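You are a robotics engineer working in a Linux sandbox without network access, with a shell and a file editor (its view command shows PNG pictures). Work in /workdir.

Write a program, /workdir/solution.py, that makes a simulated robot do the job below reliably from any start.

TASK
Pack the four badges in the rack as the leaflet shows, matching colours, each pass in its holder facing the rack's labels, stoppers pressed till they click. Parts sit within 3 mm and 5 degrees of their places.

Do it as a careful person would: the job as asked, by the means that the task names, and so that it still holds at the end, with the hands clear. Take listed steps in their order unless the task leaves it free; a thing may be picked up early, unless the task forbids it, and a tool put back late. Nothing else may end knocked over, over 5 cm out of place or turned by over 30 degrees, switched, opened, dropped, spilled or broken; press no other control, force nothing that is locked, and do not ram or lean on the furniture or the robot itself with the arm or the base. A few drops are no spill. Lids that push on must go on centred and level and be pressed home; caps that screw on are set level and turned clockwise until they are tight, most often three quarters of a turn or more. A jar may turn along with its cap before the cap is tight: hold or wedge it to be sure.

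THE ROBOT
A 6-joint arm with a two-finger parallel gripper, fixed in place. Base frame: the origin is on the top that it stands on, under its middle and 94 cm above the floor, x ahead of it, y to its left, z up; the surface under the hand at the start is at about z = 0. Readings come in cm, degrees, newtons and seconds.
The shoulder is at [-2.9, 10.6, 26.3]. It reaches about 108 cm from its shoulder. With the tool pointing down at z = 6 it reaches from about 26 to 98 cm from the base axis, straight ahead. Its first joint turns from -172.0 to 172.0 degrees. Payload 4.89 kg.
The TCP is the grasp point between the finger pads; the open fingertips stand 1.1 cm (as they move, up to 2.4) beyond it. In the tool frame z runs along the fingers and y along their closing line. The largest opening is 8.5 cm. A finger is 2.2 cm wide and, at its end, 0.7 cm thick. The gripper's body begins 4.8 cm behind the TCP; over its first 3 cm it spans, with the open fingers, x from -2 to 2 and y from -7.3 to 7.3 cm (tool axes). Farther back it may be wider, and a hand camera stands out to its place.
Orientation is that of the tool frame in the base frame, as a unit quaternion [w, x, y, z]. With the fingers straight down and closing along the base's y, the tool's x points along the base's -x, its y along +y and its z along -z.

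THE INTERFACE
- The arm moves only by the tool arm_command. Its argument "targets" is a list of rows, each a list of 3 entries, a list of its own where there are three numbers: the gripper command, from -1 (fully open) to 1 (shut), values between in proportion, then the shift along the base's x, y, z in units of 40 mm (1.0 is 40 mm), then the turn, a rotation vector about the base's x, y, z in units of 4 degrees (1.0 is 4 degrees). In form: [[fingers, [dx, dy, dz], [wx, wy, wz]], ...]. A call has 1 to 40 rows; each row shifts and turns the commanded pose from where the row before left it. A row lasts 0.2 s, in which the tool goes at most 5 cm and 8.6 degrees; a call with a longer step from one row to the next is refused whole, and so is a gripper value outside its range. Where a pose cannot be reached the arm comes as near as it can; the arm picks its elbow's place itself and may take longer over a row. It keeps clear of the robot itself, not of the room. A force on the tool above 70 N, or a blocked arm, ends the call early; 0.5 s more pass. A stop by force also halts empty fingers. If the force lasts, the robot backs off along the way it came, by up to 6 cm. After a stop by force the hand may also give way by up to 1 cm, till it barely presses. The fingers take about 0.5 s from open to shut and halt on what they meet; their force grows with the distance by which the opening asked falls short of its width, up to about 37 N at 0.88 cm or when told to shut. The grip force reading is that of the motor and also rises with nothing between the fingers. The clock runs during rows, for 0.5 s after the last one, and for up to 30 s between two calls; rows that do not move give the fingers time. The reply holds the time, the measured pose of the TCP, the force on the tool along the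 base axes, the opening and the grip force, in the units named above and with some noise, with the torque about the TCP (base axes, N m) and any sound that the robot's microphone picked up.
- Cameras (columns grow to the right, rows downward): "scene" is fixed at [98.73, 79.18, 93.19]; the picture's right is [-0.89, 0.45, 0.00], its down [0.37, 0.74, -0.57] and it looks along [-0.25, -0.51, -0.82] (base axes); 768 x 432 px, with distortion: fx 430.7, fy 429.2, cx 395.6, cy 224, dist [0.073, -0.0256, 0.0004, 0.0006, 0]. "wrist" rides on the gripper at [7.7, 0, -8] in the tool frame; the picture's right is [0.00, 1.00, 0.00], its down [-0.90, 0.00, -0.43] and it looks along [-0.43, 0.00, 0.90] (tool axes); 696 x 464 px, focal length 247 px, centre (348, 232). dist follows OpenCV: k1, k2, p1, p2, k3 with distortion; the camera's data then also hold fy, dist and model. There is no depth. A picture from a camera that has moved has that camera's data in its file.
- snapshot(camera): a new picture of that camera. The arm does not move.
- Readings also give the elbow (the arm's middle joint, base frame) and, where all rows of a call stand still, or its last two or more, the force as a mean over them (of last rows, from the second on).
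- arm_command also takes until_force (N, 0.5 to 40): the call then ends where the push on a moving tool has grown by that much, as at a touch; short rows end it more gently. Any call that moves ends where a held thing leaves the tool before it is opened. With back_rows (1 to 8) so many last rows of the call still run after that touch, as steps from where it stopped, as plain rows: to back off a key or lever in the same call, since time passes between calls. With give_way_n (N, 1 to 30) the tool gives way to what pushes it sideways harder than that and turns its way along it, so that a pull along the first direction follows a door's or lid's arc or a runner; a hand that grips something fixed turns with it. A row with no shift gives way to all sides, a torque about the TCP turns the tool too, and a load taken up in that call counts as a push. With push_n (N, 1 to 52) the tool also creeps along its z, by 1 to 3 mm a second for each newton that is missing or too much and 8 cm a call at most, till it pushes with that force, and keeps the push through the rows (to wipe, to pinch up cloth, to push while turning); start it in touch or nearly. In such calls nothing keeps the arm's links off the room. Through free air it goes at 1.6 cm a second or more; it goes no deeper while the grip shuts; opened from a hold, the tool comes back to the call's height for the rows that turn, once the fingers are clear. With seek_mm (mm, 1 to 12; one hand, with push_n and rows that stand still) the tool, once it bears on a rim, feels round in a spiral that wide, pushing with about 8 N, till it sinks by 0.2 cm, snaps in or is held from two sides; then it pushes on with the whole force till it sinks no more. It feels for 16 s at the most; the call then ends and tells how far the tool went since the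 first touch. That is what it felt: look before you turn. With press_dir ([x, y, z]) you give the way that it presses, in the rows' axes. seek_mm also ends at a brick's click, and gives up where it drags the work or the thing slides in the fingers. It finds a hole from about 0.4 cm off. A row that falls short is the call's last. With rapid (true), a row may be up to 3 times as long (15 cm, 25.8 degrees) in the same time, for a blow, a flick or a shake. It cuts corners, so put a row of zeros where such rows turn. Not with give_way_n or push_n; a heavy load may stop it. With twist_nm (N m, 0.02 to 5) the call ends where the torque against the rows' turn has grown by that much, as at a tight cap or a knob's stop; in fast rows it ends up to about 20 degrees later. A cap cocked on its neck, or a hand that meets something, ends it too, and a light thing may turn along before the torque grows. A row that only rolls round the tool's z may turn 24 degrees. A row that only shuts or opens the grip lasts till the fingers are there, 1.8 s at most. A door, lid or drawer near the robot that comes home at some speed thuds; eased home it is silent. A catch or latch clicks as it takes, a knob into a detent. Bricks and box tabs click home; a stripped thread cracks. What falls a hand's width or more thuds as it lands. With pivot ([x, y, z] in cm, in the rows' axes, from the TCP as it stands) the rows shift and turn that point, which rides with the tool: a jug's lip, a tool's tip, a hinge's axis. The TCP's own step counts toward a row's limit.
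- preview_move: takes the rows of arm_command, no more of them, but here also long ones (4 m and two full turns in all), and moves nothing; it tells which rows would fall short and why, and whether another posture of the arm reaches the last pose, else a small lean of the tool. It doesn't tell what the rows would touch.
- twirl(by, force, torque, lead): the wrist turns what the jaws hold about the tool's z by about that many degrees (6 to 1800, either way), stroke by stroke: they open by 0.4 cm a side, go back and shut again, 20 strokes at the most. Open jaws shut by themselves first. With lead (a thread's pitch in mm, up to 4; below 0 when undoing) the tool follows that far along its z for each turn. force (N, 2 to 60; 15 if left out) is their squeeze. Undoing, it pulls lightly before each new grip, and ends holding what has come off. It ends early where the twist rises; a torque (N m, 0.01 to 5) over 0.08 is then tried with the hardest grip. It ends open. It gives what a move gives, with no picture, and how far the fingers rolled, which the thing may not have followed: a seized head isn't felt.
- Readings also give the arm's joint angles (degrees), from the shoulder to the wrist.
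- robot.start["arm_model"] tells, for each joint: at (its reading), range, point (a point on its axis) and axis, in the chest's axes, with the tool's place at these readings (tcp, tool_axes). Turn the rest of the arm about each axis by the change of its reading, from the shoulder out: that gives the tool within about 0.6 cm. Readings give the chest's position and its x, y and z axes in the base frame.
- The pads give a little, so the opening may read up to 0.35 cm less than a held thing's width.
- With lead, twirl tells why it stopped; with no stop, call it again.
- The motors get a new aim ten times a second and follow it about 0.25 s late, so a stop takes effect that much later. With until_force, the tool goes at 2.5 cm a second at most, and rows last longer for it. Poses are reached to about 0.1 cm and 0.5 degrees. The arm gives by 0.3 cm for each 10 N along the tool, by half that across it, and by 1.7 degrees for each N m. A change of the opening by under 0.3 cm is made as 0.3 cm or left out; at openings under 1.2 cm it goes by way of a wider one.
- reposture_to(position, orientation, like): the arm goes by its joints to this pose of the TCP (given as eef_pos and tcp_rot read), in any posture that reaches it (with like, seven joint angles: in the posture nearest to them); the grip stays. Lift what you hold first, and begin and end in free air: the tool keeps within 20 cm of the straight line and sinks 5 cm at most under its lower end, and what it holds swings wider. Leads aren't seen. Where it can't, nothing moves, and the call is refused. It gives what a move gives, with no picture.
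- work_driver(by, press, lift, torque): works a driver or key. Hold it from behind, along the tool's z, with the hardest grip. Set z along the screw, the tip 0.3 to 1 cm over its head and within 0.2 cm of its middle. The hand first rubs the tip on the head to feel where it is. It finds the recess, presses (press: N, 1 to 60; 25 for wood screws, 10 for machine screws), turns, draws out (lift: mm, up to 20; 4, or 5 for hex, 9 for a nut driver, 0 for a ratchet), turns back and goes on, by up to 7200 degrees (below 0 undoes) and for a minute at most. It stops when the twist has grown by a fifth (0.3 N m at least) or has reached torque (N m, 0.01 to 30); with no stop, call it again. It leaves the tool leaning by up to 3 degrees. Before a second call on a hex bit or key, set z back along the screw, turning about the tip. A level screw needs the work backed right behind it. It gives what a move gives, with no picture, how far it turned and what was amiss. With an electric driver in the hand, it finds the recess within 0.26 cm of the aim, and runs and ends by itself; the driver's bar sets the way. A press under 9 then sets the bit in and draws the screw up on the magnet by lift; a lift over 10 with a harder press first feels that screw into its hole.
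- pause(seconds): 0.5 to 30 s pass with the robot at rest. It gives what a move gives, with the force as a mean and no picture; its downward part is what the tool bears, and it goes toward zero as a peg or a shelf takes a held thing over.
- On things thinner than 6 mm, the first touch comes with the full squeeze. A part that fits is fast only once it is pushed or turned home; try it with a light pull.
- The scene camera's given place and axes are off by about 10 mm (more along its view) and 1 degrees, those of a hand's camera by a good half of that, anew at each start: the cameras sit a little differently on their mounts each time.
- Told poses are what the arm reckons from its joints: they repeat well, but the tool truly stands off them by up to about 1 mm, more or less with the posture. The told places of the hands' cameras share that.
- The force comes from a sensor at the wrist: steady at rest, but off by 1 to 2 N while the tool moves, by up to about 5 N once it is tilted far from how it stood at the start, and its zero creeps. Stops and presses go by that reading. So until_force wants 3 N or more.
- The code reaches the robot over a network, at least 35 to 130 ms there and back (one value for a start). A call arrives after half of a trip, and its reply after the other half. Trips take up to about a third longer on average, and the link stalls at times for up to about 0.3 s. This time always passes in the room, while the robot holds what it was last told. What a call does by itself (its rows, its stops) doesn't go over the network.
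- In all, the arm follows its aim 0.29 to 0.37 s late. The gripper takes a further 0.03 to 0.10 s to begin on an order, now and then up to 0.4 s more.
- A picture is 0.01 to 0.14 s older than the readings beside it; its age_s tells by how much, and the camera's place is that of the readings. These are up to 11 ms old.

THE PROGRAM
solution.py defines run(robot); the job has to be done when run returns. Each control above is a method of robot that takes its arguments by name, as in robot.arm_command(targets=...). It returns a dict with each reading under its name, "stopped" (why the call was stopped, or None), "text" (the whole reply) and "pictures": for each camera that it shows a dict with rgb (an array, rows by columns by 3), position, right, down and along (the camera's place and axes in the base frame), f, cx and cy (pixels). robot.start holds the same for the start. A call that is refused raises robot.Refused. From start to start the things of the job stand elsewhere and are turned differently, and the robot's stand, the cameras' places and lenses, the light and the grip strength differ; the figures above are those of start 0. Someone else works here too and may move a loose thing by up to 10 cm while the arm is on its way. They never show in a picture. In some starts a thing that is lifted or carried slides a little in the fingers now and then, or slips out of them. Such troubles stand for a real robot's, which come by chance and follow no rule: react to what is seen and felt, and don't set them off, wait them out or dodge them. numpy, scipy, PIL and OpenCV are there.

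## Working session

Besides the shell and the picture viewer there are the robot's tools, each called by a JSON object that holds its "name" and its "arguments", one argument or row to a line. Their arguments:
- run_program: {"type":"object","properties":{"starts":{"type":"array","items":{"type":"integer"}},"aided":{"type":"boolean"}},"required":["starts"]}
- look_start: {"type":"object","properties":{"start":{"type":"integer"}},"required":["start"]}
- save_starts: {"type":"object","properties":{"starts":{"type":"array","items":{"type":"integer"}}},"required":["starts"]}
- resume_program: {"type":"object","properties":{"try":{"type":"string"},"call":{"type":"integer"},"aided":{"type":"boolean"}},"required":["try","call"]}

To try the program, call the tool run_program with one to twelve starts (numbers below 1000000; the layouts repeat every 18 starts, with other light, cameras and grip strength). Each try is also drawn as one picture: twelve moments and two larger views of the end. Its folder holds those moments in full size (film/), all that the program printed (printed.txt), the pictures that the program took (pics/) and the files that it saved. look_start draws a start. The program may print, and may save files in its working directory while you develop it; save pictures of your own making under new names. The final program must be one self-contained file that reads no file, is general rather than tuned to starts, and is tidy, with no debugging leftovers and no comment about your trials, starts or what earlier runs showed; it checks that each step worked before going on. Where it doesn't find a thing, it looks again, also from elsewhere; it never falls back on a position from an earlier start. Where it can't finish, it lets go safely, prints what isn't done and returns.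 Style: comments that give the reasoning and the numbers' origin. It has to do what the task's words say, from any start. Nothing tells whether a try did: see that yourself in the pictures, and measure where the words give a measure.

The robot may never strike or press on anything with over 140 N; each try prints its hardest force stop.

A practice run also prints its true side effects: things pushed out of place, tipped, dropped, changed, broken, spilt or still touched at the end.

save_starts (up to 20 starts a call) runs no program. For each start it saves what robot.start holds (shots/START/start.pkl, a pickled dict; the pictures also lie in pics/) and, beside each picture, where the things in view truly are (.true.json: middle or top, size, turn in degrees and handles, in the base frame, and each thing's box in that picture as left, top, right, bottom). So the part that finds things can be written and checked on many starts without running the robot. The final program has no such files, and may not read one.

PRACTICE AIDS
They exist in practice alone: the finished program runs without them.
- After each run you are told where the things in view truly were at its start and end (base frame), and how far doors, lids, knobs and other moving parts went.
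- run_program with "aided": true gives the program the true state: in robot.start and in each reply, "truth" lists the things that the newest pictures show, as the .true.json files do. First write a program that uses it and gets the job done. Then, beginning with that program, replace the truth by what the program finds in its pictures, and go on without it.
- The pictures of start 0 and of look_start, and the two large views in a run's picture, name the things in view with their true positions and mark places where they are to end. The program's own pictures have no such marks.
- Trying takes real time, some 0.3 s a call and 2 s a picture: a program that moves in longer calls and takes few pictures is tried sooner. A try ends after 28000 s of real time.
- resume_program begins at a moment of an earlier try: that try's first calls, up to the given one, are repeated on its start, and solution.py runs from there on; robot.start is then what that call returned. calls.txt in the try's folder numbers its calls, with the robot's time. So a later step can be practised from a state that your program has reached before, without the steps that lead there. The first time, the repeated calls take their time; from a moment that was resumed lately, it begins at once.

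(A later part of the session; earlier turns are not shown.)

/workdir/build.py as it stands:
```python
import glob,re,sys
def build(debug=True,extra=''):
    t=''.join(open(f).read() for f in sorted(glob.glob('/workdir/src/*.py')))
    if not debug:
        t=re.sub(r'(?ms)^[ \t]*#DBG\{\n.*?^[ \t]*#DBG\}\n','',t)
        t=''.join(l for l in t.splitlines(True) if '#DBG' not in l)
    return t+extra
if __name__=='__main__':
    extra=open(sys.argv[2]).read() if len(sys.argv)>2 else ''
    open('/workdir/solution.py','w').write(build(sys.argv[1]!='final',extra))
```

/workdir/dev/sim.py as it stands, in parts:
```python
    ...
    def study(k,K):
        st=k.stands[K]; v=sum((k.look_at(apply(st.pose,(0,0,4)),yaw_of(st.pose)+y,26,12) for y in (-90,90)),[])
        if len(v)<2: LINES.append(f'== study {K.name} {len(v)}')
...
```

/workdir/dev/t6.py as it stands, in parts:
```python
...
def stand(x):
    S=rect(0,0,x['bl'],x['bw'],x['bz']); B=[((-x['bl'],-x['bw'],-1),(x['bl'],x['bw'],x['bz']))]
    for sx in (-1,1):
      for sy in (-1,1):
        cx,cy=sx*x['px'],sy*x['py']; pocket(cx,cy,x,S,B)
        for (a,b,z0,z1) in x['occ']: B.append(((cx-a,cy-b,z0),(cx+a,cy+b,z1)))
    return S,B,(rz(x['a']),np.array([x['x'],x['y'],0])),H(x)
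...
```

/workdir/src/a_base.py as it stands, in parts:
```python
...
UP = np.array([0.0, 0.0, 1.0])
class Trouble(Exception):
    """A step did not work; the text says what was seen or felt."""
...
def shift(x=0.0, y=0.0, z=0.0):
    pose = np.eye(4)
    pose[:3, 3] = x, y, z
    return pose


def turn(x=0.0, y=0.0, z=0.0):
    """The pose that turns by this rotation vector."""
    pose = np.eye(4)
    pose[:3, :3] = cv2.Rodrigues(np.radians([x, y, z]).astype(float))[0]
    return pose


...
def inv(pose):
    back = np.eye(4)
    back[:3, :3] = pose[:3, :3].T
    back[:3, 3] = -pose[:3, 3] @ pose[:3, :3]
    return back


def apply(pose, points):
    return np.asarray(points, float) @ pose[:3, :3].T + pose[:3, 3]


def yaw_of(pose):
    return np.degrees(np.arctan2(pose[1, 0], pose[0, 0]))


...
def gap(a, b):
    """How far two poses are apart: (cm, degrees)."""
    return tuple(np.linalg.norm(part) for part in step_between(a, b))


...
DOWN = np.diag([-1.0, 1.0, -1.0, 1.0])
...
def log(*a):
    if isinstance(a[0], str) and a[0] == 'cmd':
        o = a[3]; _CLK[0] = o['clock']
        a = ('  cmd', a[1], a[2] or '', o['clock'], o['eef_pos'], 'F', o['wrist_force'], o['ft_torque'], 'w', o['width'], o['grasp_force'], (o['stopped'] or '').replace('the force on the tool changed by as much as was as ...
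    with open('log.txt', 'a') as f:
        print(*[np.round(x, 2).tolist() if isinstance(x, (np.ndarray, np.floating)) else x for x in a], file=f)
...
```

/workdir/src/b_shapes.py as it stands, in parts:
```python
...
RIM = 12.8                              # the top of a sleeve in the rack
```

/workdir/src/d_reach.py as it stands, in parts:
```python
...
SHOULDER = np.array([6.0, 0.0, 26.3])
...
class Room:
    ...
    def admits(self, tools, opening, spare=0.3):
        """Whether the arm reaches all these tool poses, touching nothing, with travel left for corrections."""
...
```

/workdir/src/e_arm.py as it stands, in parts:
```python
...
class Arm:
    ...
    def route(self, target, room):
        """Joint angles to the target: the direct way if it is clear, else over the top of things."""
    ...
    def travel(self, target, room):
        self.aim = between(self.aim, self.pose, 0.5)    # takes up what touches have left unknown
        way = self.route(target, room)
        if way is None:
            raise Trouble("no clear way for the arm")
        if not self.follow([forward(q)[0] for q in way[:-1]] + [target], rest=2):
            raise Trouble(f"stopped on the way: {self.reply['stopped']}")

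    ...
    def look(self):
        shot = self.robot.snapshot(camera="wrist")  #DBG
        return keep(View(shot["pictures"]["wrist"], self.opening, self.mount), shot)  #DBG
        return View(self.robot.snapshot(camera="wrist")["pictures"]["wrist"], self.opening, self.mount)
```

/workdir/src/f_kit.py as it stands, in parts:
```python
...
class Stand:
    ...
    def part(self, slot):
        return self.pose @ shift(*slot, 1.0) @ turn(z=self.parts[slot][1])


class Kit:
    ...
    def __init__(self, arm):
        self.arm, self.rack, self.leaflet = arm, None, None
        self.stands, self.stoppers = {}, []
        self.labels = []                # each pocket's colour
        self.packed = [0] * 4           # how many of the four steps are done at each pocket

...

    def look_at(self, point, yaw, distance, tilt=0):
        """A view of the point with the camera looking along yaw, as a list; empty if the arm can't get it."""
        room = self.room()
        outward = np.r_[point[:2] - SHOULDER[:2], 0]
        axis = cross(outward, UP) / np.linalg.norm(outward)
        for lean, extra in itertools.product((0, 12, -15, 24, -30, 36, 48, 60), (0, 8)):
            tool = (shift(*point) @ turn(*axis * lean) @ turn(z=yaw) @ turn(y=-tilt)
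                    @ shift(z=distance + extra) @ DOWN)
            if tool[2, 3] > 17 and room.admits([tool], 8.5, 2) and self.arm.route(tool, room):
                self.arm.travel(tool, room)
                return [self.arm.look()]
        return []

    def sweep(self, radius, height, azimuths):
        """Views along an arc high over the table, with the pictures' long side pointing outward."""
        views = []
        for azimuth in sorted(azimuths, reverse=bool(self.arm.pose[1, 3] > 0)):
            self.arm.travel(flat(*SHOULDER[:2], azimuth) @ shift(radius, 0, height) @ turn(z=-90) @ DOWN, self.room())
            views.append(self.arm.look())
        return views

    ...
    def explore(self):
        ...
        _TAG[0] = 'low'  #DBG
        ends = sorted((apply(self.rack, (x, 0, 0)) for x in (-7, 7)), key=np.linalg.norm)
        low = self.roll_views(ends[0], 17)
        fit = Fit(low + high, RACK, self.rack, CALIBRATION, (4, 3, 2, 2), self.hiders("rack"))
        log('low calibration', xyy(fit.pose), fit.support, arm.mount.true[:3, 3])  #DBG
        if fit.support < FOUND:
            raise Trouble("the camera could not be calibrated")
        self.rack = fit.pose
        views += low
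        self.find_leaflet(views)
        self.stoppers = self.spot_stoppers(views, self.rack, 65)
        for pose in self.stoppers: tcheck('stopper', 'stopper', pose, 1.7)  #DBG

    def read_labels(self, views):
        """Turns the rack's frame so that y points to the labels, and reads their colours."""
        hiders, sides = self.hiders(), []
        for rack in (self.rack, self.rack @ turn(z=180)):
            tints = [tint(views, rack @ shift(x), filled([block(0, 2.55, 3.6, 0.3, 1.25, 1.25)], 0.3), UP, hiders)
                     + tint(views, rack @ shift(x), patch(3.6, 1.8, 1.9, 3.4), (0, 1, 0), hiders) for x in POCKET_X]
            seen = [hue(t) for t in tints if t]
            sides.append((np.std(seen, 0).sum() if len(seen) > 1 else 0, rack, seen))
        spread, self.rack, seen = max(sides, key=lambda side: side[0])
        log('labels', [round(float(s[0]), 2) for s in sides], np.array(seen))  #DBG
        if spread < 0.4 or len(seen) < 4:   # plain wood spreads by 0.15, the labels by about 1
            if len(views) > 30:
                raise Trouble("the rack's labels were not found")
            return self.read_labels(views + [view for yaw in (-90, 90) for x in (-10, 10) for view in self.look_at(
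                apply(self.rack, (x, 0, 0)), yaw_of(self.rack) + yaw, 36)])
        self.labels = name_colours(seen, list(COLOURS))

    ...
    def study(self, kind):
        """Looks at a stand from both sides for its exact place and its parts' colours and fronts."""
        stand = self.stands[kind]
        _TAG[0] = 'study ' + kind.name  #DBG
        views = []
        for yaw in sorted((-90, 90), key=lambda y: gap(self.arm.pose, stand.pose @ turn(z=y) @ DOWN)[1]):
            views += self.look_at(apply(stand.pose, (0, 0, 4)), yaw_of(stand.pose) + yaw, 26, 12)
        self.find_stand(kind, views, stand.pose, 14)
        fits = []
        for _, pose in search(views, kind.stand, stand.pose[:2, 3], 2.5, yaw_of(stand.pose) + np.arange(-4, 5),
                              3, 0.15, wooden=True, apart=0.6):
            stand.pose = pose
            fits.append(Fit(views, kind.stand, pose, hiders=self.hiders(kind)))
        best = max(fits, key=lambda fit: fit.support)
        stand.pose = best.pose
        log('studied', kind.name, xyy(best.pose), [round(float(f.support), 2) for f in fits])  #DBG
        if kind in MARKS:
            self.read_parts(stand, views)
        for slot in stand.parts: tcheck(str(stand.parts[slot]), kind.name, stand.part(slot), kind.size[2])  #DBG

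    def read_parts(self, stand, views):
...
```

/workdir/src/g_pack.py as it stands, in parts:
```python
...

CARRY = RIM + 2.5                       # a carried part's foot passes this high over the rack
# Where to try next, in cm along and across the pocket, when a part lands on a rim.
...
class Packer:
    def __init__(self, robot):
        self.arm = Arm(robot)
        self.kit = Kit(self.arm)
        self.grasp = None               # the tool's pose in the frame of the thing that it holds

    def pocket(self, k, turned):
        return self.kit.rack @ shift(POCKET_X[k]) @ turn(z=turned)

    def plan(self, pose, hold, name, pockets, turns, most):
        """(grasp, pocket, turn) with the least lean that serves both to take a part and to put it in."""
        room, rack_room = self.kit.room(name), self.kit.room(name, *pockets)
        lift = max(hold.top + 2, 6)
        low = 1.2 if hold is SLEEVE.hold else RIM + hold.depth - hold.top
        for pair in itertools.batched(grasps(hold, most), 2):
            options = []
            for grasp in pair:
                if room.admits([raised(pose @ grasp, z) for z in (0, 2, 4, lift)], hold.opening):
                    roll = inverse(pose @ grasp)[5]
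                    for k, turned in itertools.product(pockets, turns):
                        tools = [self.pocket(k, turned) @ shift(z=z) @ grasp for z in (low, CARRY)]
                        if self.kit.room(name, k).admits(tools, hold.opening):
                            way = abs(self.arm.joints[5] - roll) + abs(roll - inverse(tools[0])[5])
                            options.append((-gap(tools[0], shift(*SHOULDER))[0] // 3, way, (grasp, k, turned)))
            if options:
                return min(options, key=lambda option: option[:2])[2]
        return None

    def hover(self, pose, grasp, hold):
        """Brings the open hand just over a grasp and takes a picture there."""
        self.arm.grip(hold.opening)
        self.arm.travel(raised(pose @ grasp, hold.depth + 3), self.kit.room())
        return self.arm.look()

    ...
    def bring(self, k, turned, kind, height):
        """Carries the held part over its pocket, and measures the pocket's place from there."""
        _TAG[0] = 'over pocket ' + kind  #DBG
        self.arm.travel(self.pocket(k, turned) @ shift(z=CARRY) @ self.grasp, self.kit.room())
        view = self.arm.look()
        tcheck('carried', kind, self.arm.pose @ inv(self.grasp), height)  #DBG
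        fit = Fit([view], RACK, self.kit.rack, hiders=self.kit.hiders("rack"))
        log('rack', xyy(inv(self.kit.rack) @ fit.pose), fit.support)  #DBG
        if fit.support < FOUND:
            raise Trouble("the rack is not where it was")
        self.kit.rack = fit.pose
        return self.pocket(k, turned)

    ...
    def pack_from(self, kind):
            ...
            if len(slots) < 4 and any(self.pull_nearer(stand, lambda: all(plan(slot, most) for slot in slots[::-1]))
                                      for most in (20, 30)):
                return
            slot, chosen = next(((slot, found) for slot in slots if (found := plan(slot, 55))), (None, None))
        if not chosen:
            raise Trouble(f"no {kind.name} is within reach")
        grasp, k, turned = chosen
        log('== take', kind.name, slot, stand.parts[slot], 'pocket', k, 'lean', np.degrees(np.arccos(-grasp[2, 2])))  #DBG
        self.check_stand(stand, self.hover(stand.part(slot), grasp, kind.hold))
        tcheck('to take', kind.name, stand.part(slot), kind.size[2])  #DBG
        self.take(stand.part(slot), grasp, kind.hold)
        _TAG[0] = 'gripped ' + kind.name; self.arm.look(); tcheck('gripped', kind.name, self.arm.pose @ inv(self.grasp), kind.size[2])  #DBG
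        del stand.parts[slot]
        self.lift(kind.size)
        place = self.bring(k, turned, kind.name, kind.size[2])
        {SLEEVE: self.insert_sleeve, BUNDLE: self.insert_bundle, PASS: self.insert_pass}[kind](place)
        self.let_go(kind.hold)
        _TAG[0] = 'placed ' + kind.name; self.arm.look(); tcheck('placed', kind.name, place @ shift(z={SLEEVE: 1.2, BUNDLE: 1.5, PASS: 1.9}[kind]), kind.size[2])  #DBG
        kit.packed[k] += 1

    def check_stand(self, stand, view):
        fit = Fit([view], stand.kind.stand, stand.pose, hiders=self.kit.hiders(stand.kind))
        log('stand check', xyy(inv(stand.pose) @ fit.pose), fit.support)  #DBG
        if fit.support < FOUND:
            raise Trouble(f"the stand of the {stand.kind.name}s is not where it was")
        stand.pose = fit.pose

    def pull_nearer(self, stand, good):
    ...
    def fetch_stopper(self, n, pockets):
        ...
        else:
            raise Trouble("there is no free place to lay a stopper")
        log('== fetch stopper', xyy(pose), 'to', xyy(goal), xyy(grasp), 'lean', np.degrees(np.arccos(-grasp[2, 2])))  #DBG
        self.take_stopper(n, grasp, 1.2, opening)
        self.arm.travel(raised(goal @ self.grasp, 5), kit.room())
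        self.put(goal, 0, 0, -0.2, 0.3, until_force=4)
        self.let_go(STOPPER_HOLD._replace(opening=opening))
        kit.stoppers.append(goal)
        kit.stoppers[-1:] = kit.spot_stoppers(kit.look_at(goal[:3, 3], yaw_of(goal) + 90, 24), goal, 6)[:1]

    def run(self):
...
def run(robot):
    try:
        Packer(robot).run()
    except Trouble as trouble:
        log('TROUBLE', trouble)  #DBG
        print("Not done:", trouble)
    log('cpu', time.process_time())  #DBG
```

View /workdir/v/a.png

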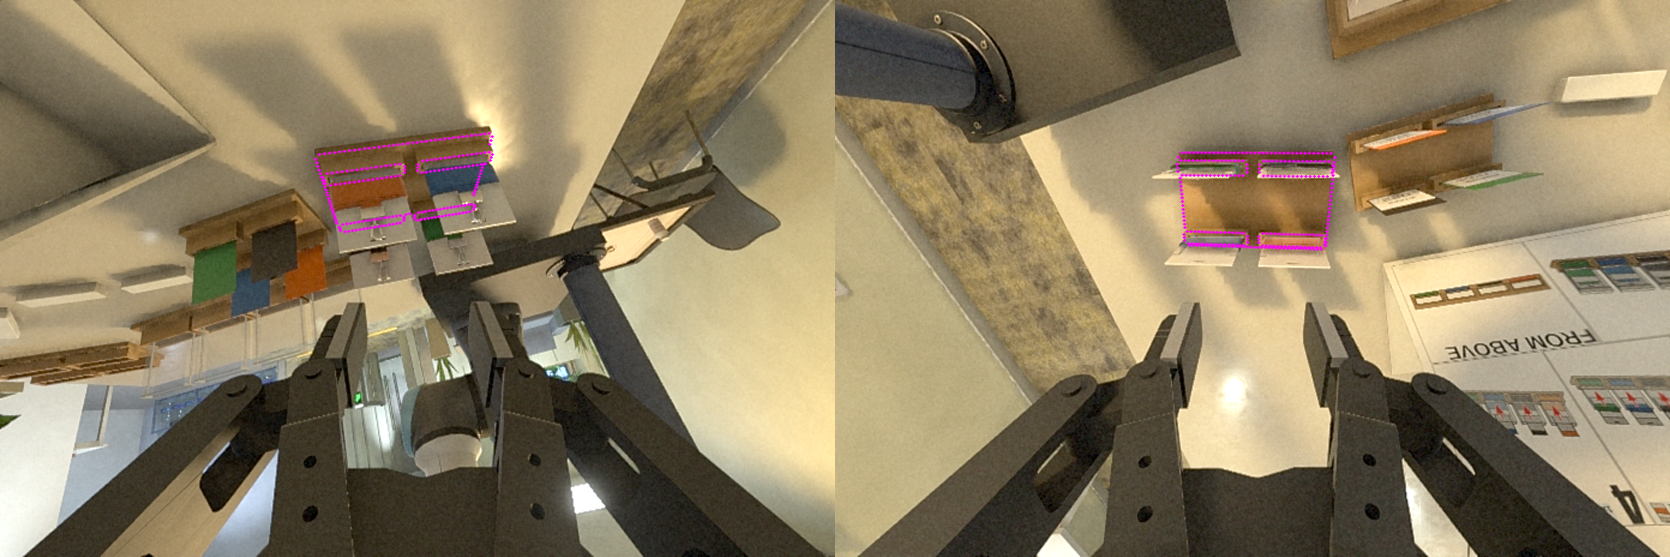

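```bash
cd /workdir; python - <<'E'
t=open('src/f_kit.py').read()
a=t.index("    def look_at("); b=t.index("    def sweep(")
t=t[:a]+'''    def look_at(self, point, azimuth, slant, distance=28):
        """A view of the point from about this side and slant, as a list; empty if the arm can't get it."""
        arm, room = self.arm, self.room()
        outward = np.degrees(np.arctan2(point[1], point[0] - SHOULDER[0]))
        leans = sorted(itertools.product((0, -20, 20, -40, -60), (0, -25, 25)), key=np.linalg.norm)
        for aside, extra in itertools.product((0, -20, 20, -40, 40), (0, 8)):
            eye = point + apply(turn(z=azimuth + aside) @ turn(y=slant), UP * (distance + extra))
            for ahead, across in leans:
                tools = [turn(z=outward) @ turn(across, ahead) @ turn(z=yaw) @ DOWN for yaw in range(0, 360, 20)]
                for tool in sorted(tools, key=lambda tool: gap(tool, arm.pose)[1]):
                    tool[:3, 3] = eye - apply(tool, arm.mount.true[:3, 3])
                    x, y, z = apply(inv(tool @ arm.mount.true), point)
                    # The point has to show above the fingers, with room round it.
                    if (abs(x) < 0.7 * z and -0.5 * z < y < -0.22 * z and tool[2, 3] > 15
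                            and room.admits([tool], 8.5, 2) and arm.route(tool, room)):
                        arm.travel(tool, room)
                        return [arm.look()]
        return []

'''+t[b:]
t=t.replace("""                apply(self.rack, (x, 0, 0)), yaw_of(self.rack) + yaw, 36)])""","""                apply(self.rack, (x, 0, 0)), yaw_of(self.rack) + yaw, 25, 36)])""")
t=t.replace("""        for yaw in sorted((-90, 90), key=lambda y: gap(self.arm.pose, stand.pose @ turn(z=y) @ DOWN)[1]):
            views += self.look_at(apply(stand.pose, (0, 0, 4)), yaw_of(stand.pose) + yaw, 26, 12)
""","""        for side in (-90, 90):          # 30 degrees is steep enough to see over the nearer row
            views += self.look_at(apply(stand.pose, (0, 0, 5)), yaw_of(stand.pose) + side, 30)
""")
t=t.replace("self.read_parts(stand, views)","self.read_parts(stand, views + self.survey)")
t=t.replace("""        views += low
""","""        self.survey = views = views + low
""")
t=t.replace("        self.labels = []  ","        self.survey = []                # the first views, of the whole table\n        self.labels = []  ")
open('src/f_kit.py','w').write(t)
t=open('src/g_pack.py').read()
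t=t.replace("kit.look_at(goal[:3, 3], yaw_of(goal) + 90, 24)","kit.look_at(goal[:3, 3], yaw_of(goal) + 90, 10)")
open('src/g_pack.py','w').write(t)
t=open('dev/sim.py').read()
t=t.replace("apply(st.pose,(0,0,4)),yaw_of(st.pose)+y,26,12)","apply(st.pose,(0,0,5)),yaw_of(st.pose)+y,30)")
open('dev/sim.py','w').write(t)
E
python build.py dbg; cd dev;  (timeout 550 python sim.py 0 1 2 3 4 5 6 7 8 > /tmp/s1.txt 2>&1 &) ; timeout 550 python sim.py 9 10 11 12 13 14 15 16 17 > /tmp/s2.txt 2>&1; sleep 12; cat /tmp/s1.txt /tmp/s2.txt | python -c "
import sys
for l in sys.stdin: p=l.strip().split('|'); print(*p[:3],*[x for x in p[3:] if x.startswith(('study','UBLE','slide','fetch'))],sep='|')"
```

```text
0|1835|5s
1|1951|7s|study B 1|slide B [-1,-6,-45] (4.8,-4.2) L0|slide B [-3,5,45] (4.8,-4.2) L0
2|1962|6s|study S 1|slide S [-1,-2,45] (-5.3,-3.8) L0|slide S [2,1,-45] (-5.3,-3.8) L0
3|1955|4s|fetch stopper [83,-67,1] to [63,-36,91] [-5,1,-30] L40
4|1852|2s
5|2015|13s|study B 1|slide B [1,-2,-60] (4.8,-4.2) L15|slide B [-2,0,60] (4.8,-4.2) L10
6|1829|3s
7|2070|6s|slide S [-1,-2,15] (-5.3,-3.8) L0|slide S [1,2,-15] (-5.3,-3.8) L0|fetch stopper [98,42,-130] to [77,26,-40] [3,-0,165] L25
8|1852|4s
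9|1982|8s|study B 1|slide B [-3,-12,-45] (4.8,-4.2) L20|slide B [-6,10,45] (4.8,-4.2) L20
10|1838|3s
11|1898|6s
12|1876|5s
13|2006|6s|slide B [5,-4,-30] (4.8,-4.2) L0|slide B [-6,1,30] (4.8,-4.2) L0
14|1939|4s|fetch stopper [102,20,-11] to [67,22,124] [-5,-1,30] L35
15|1848|3s
16|1946|4s|study B 1|slide B [4,-5,0] (4.8,-4.2) L0|slide B [-4,5,0] (4.8,-4.2) L0
17|1970|6s|study B 1|slide B [0,-2,-30] (4.8,-4.2) L0|slide B [-1,1,30] (4.8,-4.2) L0
```

{"name": "run_program", "arguments": {
  "starts": [4],
  "aided": true
}}

```text
start 4: the program ran to its end; ended at 501 s after 277 calls; force stops 0; side effects: pack lid is still touched; picture: runs/019_start4/film.png
truly, at the start (base frame, cm): clear badge sleeve middle [92.2, -14.4, 6.8], turned 157.0 degrees; orange lanyard bundle middle [15.7, -40.4, 6.2], turned 166.0 degrees; visitor pass middle [27.7, -32.0, 5.3], turned -180.0 degrees; clear badge sleeve middle [82.4, -10.2, 6.8], turned 157.0 degrees; black lanyard bundle middle [17.8, -32.2, 6.2], turned 166.0 degrees; staff pass middle [27.7, -38.0, 5.3], turned -180.0 degrees; clear badge sleeve middle [89.2, -21.4, 6.8], turned 157.0 degrees; blue lanyard bundle middle [6.4, -38.0, 6.2], turned 166.0 degrees; contractor pass middle [35.3, -32.0, 5.3], turned -180.0 degrees; clear badge sleeve middle [79.4, -17.2, 6.8], turned 157.0 degrees; green lanyard bundle middle [8.5, -29.8, 6.2], turned 166.0 degrees; press pass middle [35.3, -37.8, 5.3], turned -180.0 degrees; sleeve stopper middle [59.7, -36.2, 0.9], turned -20.0 degrees; sleeve stopper middle [85.1, -37.8, 0.9], turned 131.0 degrees; sleeve stopper middle [72.6, -34.6, 0.9], turned 36.0 degrees; sleeve stopper middle [48.8, -32.9, 0.9], turned -12.0 degrees
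truly, at the end (base frame, cm): clear badge sleeve middle [29.5, -19.9, 7.0], turned 180.0 degrees; orange lanyard bundle middle [60.6, -19.8, 6.7], turned 180.0 degrees; visitor pass middle [60.6, -19.8, 6.2], turned 180.0 degrees; clear badge sleeve middle [50.2, -19.9, 7.0], turned 180.0 degrees; black lanyard bundle middle [50.2, -19.8, 6.7], turned -180.0 degrees; staff pass middle [50.2, -19.8, 6.2], turned -180.0 degrees; clear badge sleeve middle [39.8, -19.9, 7.0], turned -180.0 degrees; blue lanyard bundle middle [39.7, -19.9, 6.7], turned 180.0 degrees; contractor pass middle [39.8, -19.9, 6.2], turned 179.0 degrees; clear badge sleeve middle [60.7, -19.9, 7.0], turned 180.0 degrees; green lanyard bundle middle [29.4, -20.0, 6.7], turned -180.0 degrees; press pass middle [29.4, -20.0, 6.2], turned -179.0 degrees; sleeve stopper middle [50.3, -19.9, 16.1], turned -1.0 degrees; sleeve stopper middle [85.1, -37.8, 0.9], turned 131.0 degrees; sleeve stopper middle [72.6, -34.6, 0.9], turned 36.0 degrees; sleeve stopper middle [60.7, -19.9, 13.1], turned -1.0 degrees
Not done: the rack is not where it was
```

```bash
cd /workdir; cat > dev/lg.py <<'E'
import sys,re,glob
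# compact log: one line per part
d=glob.glob(f'/workdir/runs/{sys.argv[1]}*')
for dd in sorted(d):
  print('#',dd.split('/')[-1]); out=''
  for l in open(dd+'/log.txt'):
    l=l.strip().replace(', ',',').replace('-0.0,','0,').replace('0.0,','0,').replace(',0.0]',',0]').replace(',-0.0]',',0]')
    l=re.sub(r'(?<![0-9])0\.','.',l)
    m=re.match(r'TRUE (to take|gripped|carried|placed\w*( True| False)?|\S+) .* off (\S+) yaw (\S+) tilt (\S+)',l)
    if l.startswith('=='): out+='\n'+l[3:].replace('pocket ','p').replace('lean ','L').replace('take ','')
    elif m and m[1][0] in 'tgcp': out+=f' {m[1][0]}{m[2] or ""}{m[3]}{(float(m[4])+90)%180-90:.1f}'+(f'T{m[5]}' if m[5] not in '01' else '')
    elif l.startswith(('rack','stand check','stopper check')): out+=' S'+l.split()[-1]
    elif l.startswith('foot'): out+='.'
    elif l.startswith(('TROUBLE','hues','studied','labels','low cal','!')): out+='\n'+l
  print(out)
E
python dev/lg.py 019; grep -A14 "gripped stopper" runs/019_start4/log.txt | head -0;  awk '/== take stopper/{c++} c==1' runs/019_start4/log.txt | grep -v lag | tail -16 | cut -c1-170
```

```text
# 019_start4

labels [1.49,.08] [[.72,-1.34,-.98],[.18,-.34,-1.59],[-.37,.42,-.89],[-.66,-.61,-1.58]]
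low calibration [44.97,-19.85,.08] .83 [7.26,-.09,-8.76]
studied sleeve [85.73,-15.79,156.97] [.71,.44,.43]
sleeve (5.3,3.8) (None,0) p0 L.0 S.85 t[.02,.01,0]0.1 g[-.07,0,0]0.0 c[-.05,.05,0]0.1 S.77... p[-.18,.12,0]0.1
sleeve (5.3,-3.8) (None,0) p1 L.0 S.82 t[-.03,-.03,0]0.1 g[-.03,-.02,0]0.1 c[-.1,.02,0]0.3 S.65... p[-.09,.06,0]-0.1
sleeve (-5.3,3.8) (None,0) p2 L.0 S.84 t[-.06,.01,0]0.0 g[-.06,0,0]0.4 c[-.05,0,-.02]-0.1 S.67... p[-.05,.03,0]0.0
sleeve (-5.3,-3.8) (None,0) p3 L.0 S.9 t[-.08,-.03,0]0.0 g[-.08,-.07,0]-0.3 c[-.06,-.04,.03]0.2 S.62... p[-.12,.07,0]0.1
studied bundle [12.02,-35.06,165.64] [.69,.57,.51]
hues [[0,.09,-1.2],[.53,-.38,-.78],[-.36,-.26,-1.04],[-.23,.37,-.82]] votes [-2.759999990463257,-3.390000104904175,-4.710000038146973,-3.1600000858306885]
bundle (4.8,-4.2) ('green',180) p3 L10.0 S.7 t[-.01,0,0]0.4 g[-.04,.09,0]0.3 c[-.09,.13,-.03]0.1 S.79... p[-.05,.01,0]-0.4
bundle (-4.8,-4.2) ('black',180) p1 L.0 S.54 t[.08,-.01,0]0.4 g[.05,.11,0]0.5 c[.05,.15,.06]-0.3 S.74... p[.06,.1,0]0.0
bundle (4.8,4.2) ('blue',180) p2 L10.0 S.76 t[.02,-.05,0]0.4 g[0,-.01,0]0.5 c[-.04,.19,-.01]0.1 S.73... p[-.24,.04,0]-0.3
bundle (-4.8,4.2) ('orange',180) p0 L.0 S.52 t[.07,-.03,0]0.5 g[.05,.13,0]0.4 c[.03,.18,.05]-0.1 S.72... p[.06,.03,0]-0.4
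studied pass [31.45,-35.31,.19] [.58,.54,.12]
hues [[.09,-.04,-1.6],[.75,-2.04,-1.2],[-.64,-.45,-1.18],[-.65,.73,-1.11]] votes [6.889999866485596,9.239999771118164,8.800000190734863,9.8100004196167]
pass (-3.8,3.0) ('orange',0) p0 L.0 S.6 t[.07,.39,.02]0.6T2 g[.07,-.01,.02]-0.3 c[.04,.02,.05]0.3 S.73....... p[.07,.23,.02]0.5
pass (3.8,3.0) ('blue',0) p2 L.0 S.45 t[.04,.31,.02]3.2T2 g[.04,.05,.02]-0.1 c[-.02,0,-.02]-0.3 S.64....... p[.06,-.01,.02]-0.3
pass (-3.8,-3.0) ('black',0) p1 L.0 S.79 t[.12,-.23,.02]0.5T2 g[.11,-.06,.02]-0.3 c[.07,.02,.06]-0.3 S.75....... p[.06,.14,.02]-0.2
pass (3.8,-3.0) ('green',0) p3 L.0 S.67 t[.08,-.23,.02]-0.5T2 g[.07,-.04,.02]-0.5 c[.08,-.03,-.04]0.0 S.81....... p[.01,-.08,.02]1.1
stopper [48.8,-32.79,167.97] p0 L.0 S.74 t[.03,.05,.05]0.1 g[.03,.01,.05]-0.1 c[.02,-.04,.04]0.3 S.47.. p True[-.15,-.21,.05]-0.3
stopper [59.61,-36.07,159.72] p1 L.0 S.78 t[-.07,-.01,.05]0.4 g[-.07,-.03,.05]0.8 c[-.1,.01,-.02]-0.1 S.39
TROUBLE the rack is not where it was
look 70 gripped stopper [48.84, -32.92, 3.19]
TRUE gripped sleeve stopper off [0.03, 0.01, 0.05] yaw -0.1 tilt 0 [0.0, 1.7]
  cmd 6  472.4 [48.84, -32.9, 9.19] F [-0.3, 0.7, -1.1] [-0.1, -0.04, 0.01] w 2.09 32.4  
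  cmd 12  475.5 [60.64, -19.94, 18.52] F [-0.4, 0.2, -0.7] [-0.02, -0.06, 0.02] w 2.09 32.6  
look 71 over pocket stopper [60.6, -19.99, 18.54]
TRUE carried sleeve stopper off [0.02, -0.04, 0.04] yaw 0.3 tilt 0 [15.3, 17.0]
rack [-0.04, 0.04, -0.56] 0.47
  cmd 3  477.0 [60.58, -20.09, 16.71] F [-0.5, 0.5, -0.6] [-0.05, -0.06, 0.02] w 2.09 32.5  
   foot (0, 0, 13.5) [-0.01, -0.02, 13.5]
  cmd 9 {'until_force': 4} 479.5 [60.61, -20.08, 15.74] F [0.1, 0.7, 1.6] [-0.11, 0.02, 0.04] w 2.09 32.8  
   foot (0, 0, 12.450000000000001) [-0.04, -0.03, 12.53]
  cmd 18 {'until_force': 28} 483.0 [60.69, -20.16, 15.41] F [-0.4, 0.5, 1.5] [-0.01, -0.08, 0.08] w 2.09 32.5 stopped in row 15: touch snap
  cmd 2  484.4 [60.56, -20.13, 15.3] F [-0.3, 0.1, -0.6] [0.0, -0.04, 0.01] w 3.99 0.1  
  cmd 3  485.7 [60.58, -20.14, 19.23] F [-0.5, 0.8, -1.2] [-0.1, -0.08, 0.01] w 3.99 0.2  
look 72 placed stopper [60.55, -20.17, 19.22]
TRUE placed True sleeve stopper off [-0.15, -0.21, 0.05] yaw -0.3 tilt 0 [12.2, 13.9]
```

```bash
cd /workdir; python - <<'E'
t=open('src/g_pack.py').read()
t=t.replace("self.pocket(k, turned) @ shift(z=CARRY) @ self.grasp, self.kit.room())","self.pocket(k, turned) @ shift(z=CARRY - height) @ self.grasp, self.kit.room())")
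t=t.replace("CARRY = RIM + 2.5                       # a carried part's foot passes this high over the rack","CARRY = 26.5                            # a part's top over its pocket: the tallest clears the sleeves, the camera sees the rack")
t=t.replace("for z in (low, CARRY)]","for z in (low, CARRY - hold.top)]")
t=t.replace("""        self.check_stand(stand, self.hover(stand.part(slot), grasp, kind.hold))
""","""        if not self.check_stand(stand, self.hover(stand.part(slot), grasp, kind.hold)):
            return
""")
t=t.replace("""            raise Trouble(f"the stand of the {stand.kind.name}s is not where it was")
        stand.pose = fit.pose
""","""            log('! stand moved')  #DBG
            self.moved += 1
            if self.moved > 5:
                raise Trouble(f"the stand of the {stand.kind.name}s is not where it was")
            self.kit.study(stand.kind)
            return False
        stand.pose = fit.pose
        return True
""")
t=t.replace("        self.grasp = None               # the","        self.moved = 0\n        self.grasp = None               # the")
t=t.replace("        _TAG[0] = 'gripped ' + kind.name; self.arm.look();","        _TAG[0] = 'gripped ' + kind.name; self.arm.look();")
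t=t.replace("""    except Trouble as trouble:
        log('TROUBLE', trouble)  #DBG
""","""    except Trouble as trouble:
        log('TROUBLE', trouble)  #DBG
        _TAG[0] = 'trouble'; P.arm.look(); log('! truth', [(t['name'][:12], t['centre'], t['tilt']) for t in _TRUTH[0] or [] if t['tilt'] > 4])  #DBG
""").replace("        Packer(robot).run()","        P = Packer(robot)\n        P.run()")
open('src/g_pack.py','w').write(t)
E
python build.py dbg
```

```text
(no output)
```

{"name": "run_program", "arguments": {
  "starts": [0,1,6,12],
  "aided": true
}}

```text
start 0: the program ran to its end; ended at 186 s after 98 calls; force stops 0; side effects: pack sleeve is still touched; picture: runs/020_start0/film.png
truly, at the start (base frame, cm): clear badge sleeve middle [78.4, -9.5, 6.8], turned 91.0 degrees; orange lanyard bundle middle [62.5, 59.4, 6.2], turned 97.0 degrees; visitor pass middle [71.5, 48.5, 5.3], turned 87.0 degrees; clear badge sleeve middle [78.1, 1.1, 6.8], turned 91.0 degrees; black lanyard bundle middle [70.9, 60.4, 6.2], turned 97.0 degrees; staff pass middle [65.5, 48.8, 5.3], turned 87.0 degrees; clear badge sleeve middle [70.8, -9.7, 6.8], turned 91.0 degrees; blue lanyard bundle middle [61.4, 69.0, 6.2], turned 97.0 degrees; contractor pass middle [71.1, 40.9, 5.3], turned 87.0 degrees; clear badge sleeve middle [70.5, 0.9, 6.8], turned 91.0 degrees; green lanyard bundle middle [69.8, 69.9, 6.2], turned 97.0 degrees; press pass middle [65.3, 41.2, 5.3], turned 87.0 degrees; sleeve stopper middle [58.9, 48.8, 0.9], turned -118.0 degrees; sleeve stopper middle [52.9, 3.4, 0.9], turned 103.0 degrees; sleeve stopper middle [60.2, 23.7, 0.9], turned -83.0 degrees; sleeve stopper middle [70.1, 18.6, 0.9], turned 31.0 degrees
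truly, at the end (base frame, cm): clear badge sleeve middle [80.2, 14.4, 7.0], turned 90.0 degrees; orange lanyard bundle middle [62.5, 59.4, 6.2], turned 97.0 degrees; visitor pass middle [71.5, 48.5, 5.3], turned 87.0 degrees; clear badge sleeve middle [80.1, 24.8, 7.0], turned 90.0 degrees; black lanyard bundle middle [70.9, 60.4, 6.2], turned 97.0 degrees; staff pass middle [65.5, 48.8, 5.3], turned 87.0 degrees; clear badge sleeve middle [80.1, 35.2, 7.0], turned 90.0 degrees; blue lanyard bundle middle [61.4, 69.0, 6.2], turned 97.0 degrees; contractor pass middle [71.1, 40.9, 5.3], turned 87.0 degrees; clear badge sleeve middle [80.1, 45.5, 7.0], turned 90.0 degrees; green lanyard bundle middle [69.8, 69.9, 6.2], turned 97.0 degrees; press pass middle [65.3, 41.2, 5.3], turned 87.0 degrees; sleeve stopper middle [58.9, 48.8, 0.9], turned -118.0 degrees; sleeve stopper middle [52.9, 3.4, 0.9], turned 103.0 degrees; sleeve stopper middle [60.2, 23.7, 0.9], turned -83.0 degrees; sleeve stopper middle [70.1, 18.6, 0.9], turned 31.0 degrees
Not done: the sleeve stuck above its pocket's floor

start 1: the program ran to its end; ended at 568 s after 322 calls; force stops 0; side effects: pack lid is still touched; picture: runs/020_start1/film.png
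truly, at the start (base frame, cm): clear badge sleeve middle [69.7, -20.5, 6.8], turned 64.0 degrees; orange lanyard bundle middle [82.3, 47.5, 6.2], turned 96.0 degrees; visitor pass middle [65.9, 25.2, 5.3], turned 89.0 degrees; clear badge sleeve middle [74.4, -11.0, 6.8], turned 64.0 degrees; black lanyard bundle middle [90.6, 48.5, 6.2], turned 96.0 degrees; staff pass middle [59.9, 25.3, 5.3], turned 89.0 degrees; clear badge sleeve middle [62.9, -17.1, 6.8], turned 64.0 degrees; blue lanyard bundle middle [81.2, 57.1, 6.2], turned 96.0 degrees; contractor pass middle [65.7, 17.6, 5.3], turned 89.0 degrees; clear badge sleeve middle [67.6, -7.6, 6.8], turned 64.0 degrees; green lanyard bundle middle [89.5, 58.0, 6.2], turned 96.0 degrees; press pass middle [60.0, 17.7, 5.3], turned 89.0 degrees; sleeve stopper middle [77.1, 16.9, 0.9], turned -115.0 degrees; sleeve stopper middle [95.2, 7.2, 0.9], turned -112.0 degrees; sleeve stopper middle [63.7, 5.3, 0.9], turned -82.0 degrees; sleeve stopper middle [74.9, 5.1, 0.9], turned 33.0 degrees
truly, at the end (base frame, cm): clear badge sleeve middle [85.1, 14.8, 7.0], turned 90.0 degrees; orange lanyard bundle middle [85.2, 4.4, 6.7], turned 90.0 degrees; visitor pass middle [85.2, 4.5, 6.2], turned 90.0 degrees; clear badge sleeve middle [85.1, 4.4, 7.0], turned 90.0 degrees; black lanyard bundle middle [85.2, 14.8, 6.7], turned 90.0 degrees; staff pass middle [85.2, 14.8, 6.2], turned 89.0 degrees; clear badge sleeve middle [85.1, 35.6, 7.0], turned 90.0 degrees; blue lanyard bundle middle [85.2, 25.1, 6.7], turned 90.0 degrees; contractor pass middle [85.2, 25.2, 6.2], turned 90.0 degrees; clear badge sleeve middle [85.1, 25.2, 7.0], turned 90.0 degrees; green lanyard bundle middle [85.2, 35.7, 6.7], turned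 90.0 degrees; press pass middle [85.2, 35.6, 6.2], turned 91.0 degrees; sleeve stopper middle [85.1, 25.2, 13.1], turned -90.0 degrees; sleeve stopper middle [85.1, 14.7, 25.6], turned -90.0 degrees; sleeve stopper middle [63.7, 5.3, 0.9], turned -82.0 degrees; sleeve stopper middle [85.1, 35.6, 13.1], turned 90.0 degrees
Not done: the rack is not where it was

start 6: the program ran to its end; ended at 245 s after 143 calls; force stops 0; side effects: none; picture: runs/020_start6/film.png
truly, at the start (base frame, cm): clear badge sleeve middle [73.0, -14.2, 6.8], turned 90.0 degrees; orange lanyard bundle middle [66.4, 54.5, 6.2], turned 103.0 degrees; visitor pass middle [58.6, 38.8, 5.3], turned 54.0 degrees; clear badge sleeve middle [73.0, -3.6, 6.8], turned 90.0 degrees; black lanyard bundle middle [74.6, 56.4, 6.2], turned 103.0 degrees; staff pass middle [53.7, 42.2, 5.3], turned 54.0 degrees; clear badge sleeve middle [65.4, -14.2, 6.8], turned 90.0 degrees; blue lanyard bundle middle [64.3, 63.9, 6.2], turned 103.0 degrees; contractor pass middle [54.2, 32.6, 5.3], turned 54.0 degrees; clear badge sleeve middle [65.4, -3.6, 6.8], turned 90.0 degrees; green lanyard bundle middle [72.5, 65.7, 6.2], turned 103.0 degrees; press pass middle [49.5, 35.9, 5.3], turned 54.0 degrees; sleeve stopper middle [60.3, 22.1, 0.9], turned 128.0 degrees; sleeve stopper middle [54.3, -7.9, 0.9], turned 3.0 degrees; sleeve stopper middle [50.7, 4.8, 0.9], turned -92.0 degrees; sleeve stopper middle [90.0, -4.3, 0.9], turned 38.0 degrees
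truly, at the end (base frame, cm): clear badge sleeve middle [75.1, 9.4, 7.0], turned 90.0 degrees; orange lanyard bundle middle [66.4, 54.5, 6.2], turned 103.0 degrees; visitor pass middle [58.6, 38.8, 5.3], turned 54.0 degrees; clear badge sleeve middle [75.1, 19.7, 7.0], turned 90.0 degrees; black lanyard bundle middle [74.6, 56.4, 6.2], turned 103.0 degrees; staff pass middle [53.7, 42.2, 5.3], turned 54.0 degrees; clear badge sleeve middle [75.1, 30.2, 7.0], turned 90.0 degrees; blue lanyard bundle middle [64.3, 63.9, 6.2], turned 103.0 degrees; contractor pass middle [54.2, 32.6, 5.3], turned 54.0 degrees; clear badge sleeve middle [75.1, 40.6, 7.0], turned 90.0 degrees; green lanyard bundle middle [72.5, 65.7, 6.2], turned 103.0 degrees; press pass middle [49.5, 35.9, 5.3], turned 54.0 degrees; sleeve stopper middle [60.3, 22.1, 0.9], turned 128.0 degrees; sleeve stopper middle [54.3, -7.9, 0.9], turned 3.0 degrees; sleeve stopper middle [50.7, 4.8, 0.9], turned -92.0 degrees; sleeve stopper middle [90.0, -4.3, 0.9], turned 38.0 degrees
Not done: the stand of the bundles is not where it was

start 12: the program ran to its end; ended at 104 s after 49 calls; force stops 0; side effects: pack sleeve is still touched; picture: runs/020_start12/film.png
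truly, at the start (base frame, cm): clear badge sleeve middle [46.9, -1.6, 6.8], turned 83.0 degrees; orange lanyard bundle middle [41.0, 73.2, 6.2], turned 118.0 degrees; visitor pass middle [26.6, 61.5, 5.3], turned 99.0 degrees; clear badge sleeve middle [48.2, 8.9, 6.8], turned 83.0 degrees; black lanyard bundle middle [48.4, 77.2, 6.2], turned 118.0 degrees; staff pass middle [20.6, 60.6, 5.3], turned 99.0 degrees; clear badge sleeve middle [39.4, -0.7, 6.8], turned 83.0 degrees; blue lanyard bundle middle [36.4, 81.7, 6.2], turned 118.0 degrees; contractor pass middle [27.7, 54.0, 5.3], turned 99.0 degrees; clear badge sleeve middle [40.6, 9.8, 6.8], turned 83.0 degrees; green lanyard bundle middle [43.8, 85.7, 6.2], turned 118.0 degrees; press pass middle [22.0, 53.1, 5.3], turned 99.0 degrees; sleeve stopper middle [28.2, 41.1, 0.9], turned 153.0 degrees; sleeve stopper middle [28.5, 32.4, 0.9], turned -18.0 degrees; sleeve stopper middle [22.2, 12.4, 0.9], turned 31.0 degrees; sleeve stopper middle [12.1, 43.8, 0.9], turned 40.0 degrees
truly, at the end (base frame, cm): clear badge sleeve middle [46.9, -1.6, 6.8], turned 83.0 degrees; orange lanyard bundle middle [41.0, 73.2, 6.2], turned 118.0 degrees; visitor pass middle [26.6, 61.5, 5.3], turned 99.0 degrees; clear badge sleeve middle [48.2, 8.9, 6.8], turned 83.0 degrees; black lanyard bundle middle [48.4, 77.2, 6.2], turned 118.0 degrees; staff pass middle [20.6, 60.6, 5.3], turned 99.0 degrees; clear badge sleeve middle [40.1, 60.6, 7.0], turned 90.0 degrees; blue lanyard bundle middle [36.4, 81.7, 6.2], turned 118.0 degrees; contractor pass middle [27.7, 54.0, 5.3], turned 99.0 degrees; clear badge sleeve middle [40.6, 9.8, 6.8], turned 83.0 degrees; green lanyard bundle middle [43.8, 85.7, 6.2], turned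 118.0 degrees; press pass middle [22.0, 53.1, 5.3], turned 99.0 degrees; sleeve stopper middle [28.2, 41.1, 0.9], turned 153.0 degrees; sleeve stopper middle [28.5, 32.4, 0.9], turned -18.0 degrees; badge packing rack middle [40.1, 45.0, 2.0], turned 90.0 degrees; pass stand middle [24.3, 57.3, 1.6], turned 99.0 degrees
Not done: the sleeve stuck above its pocket's floor
```

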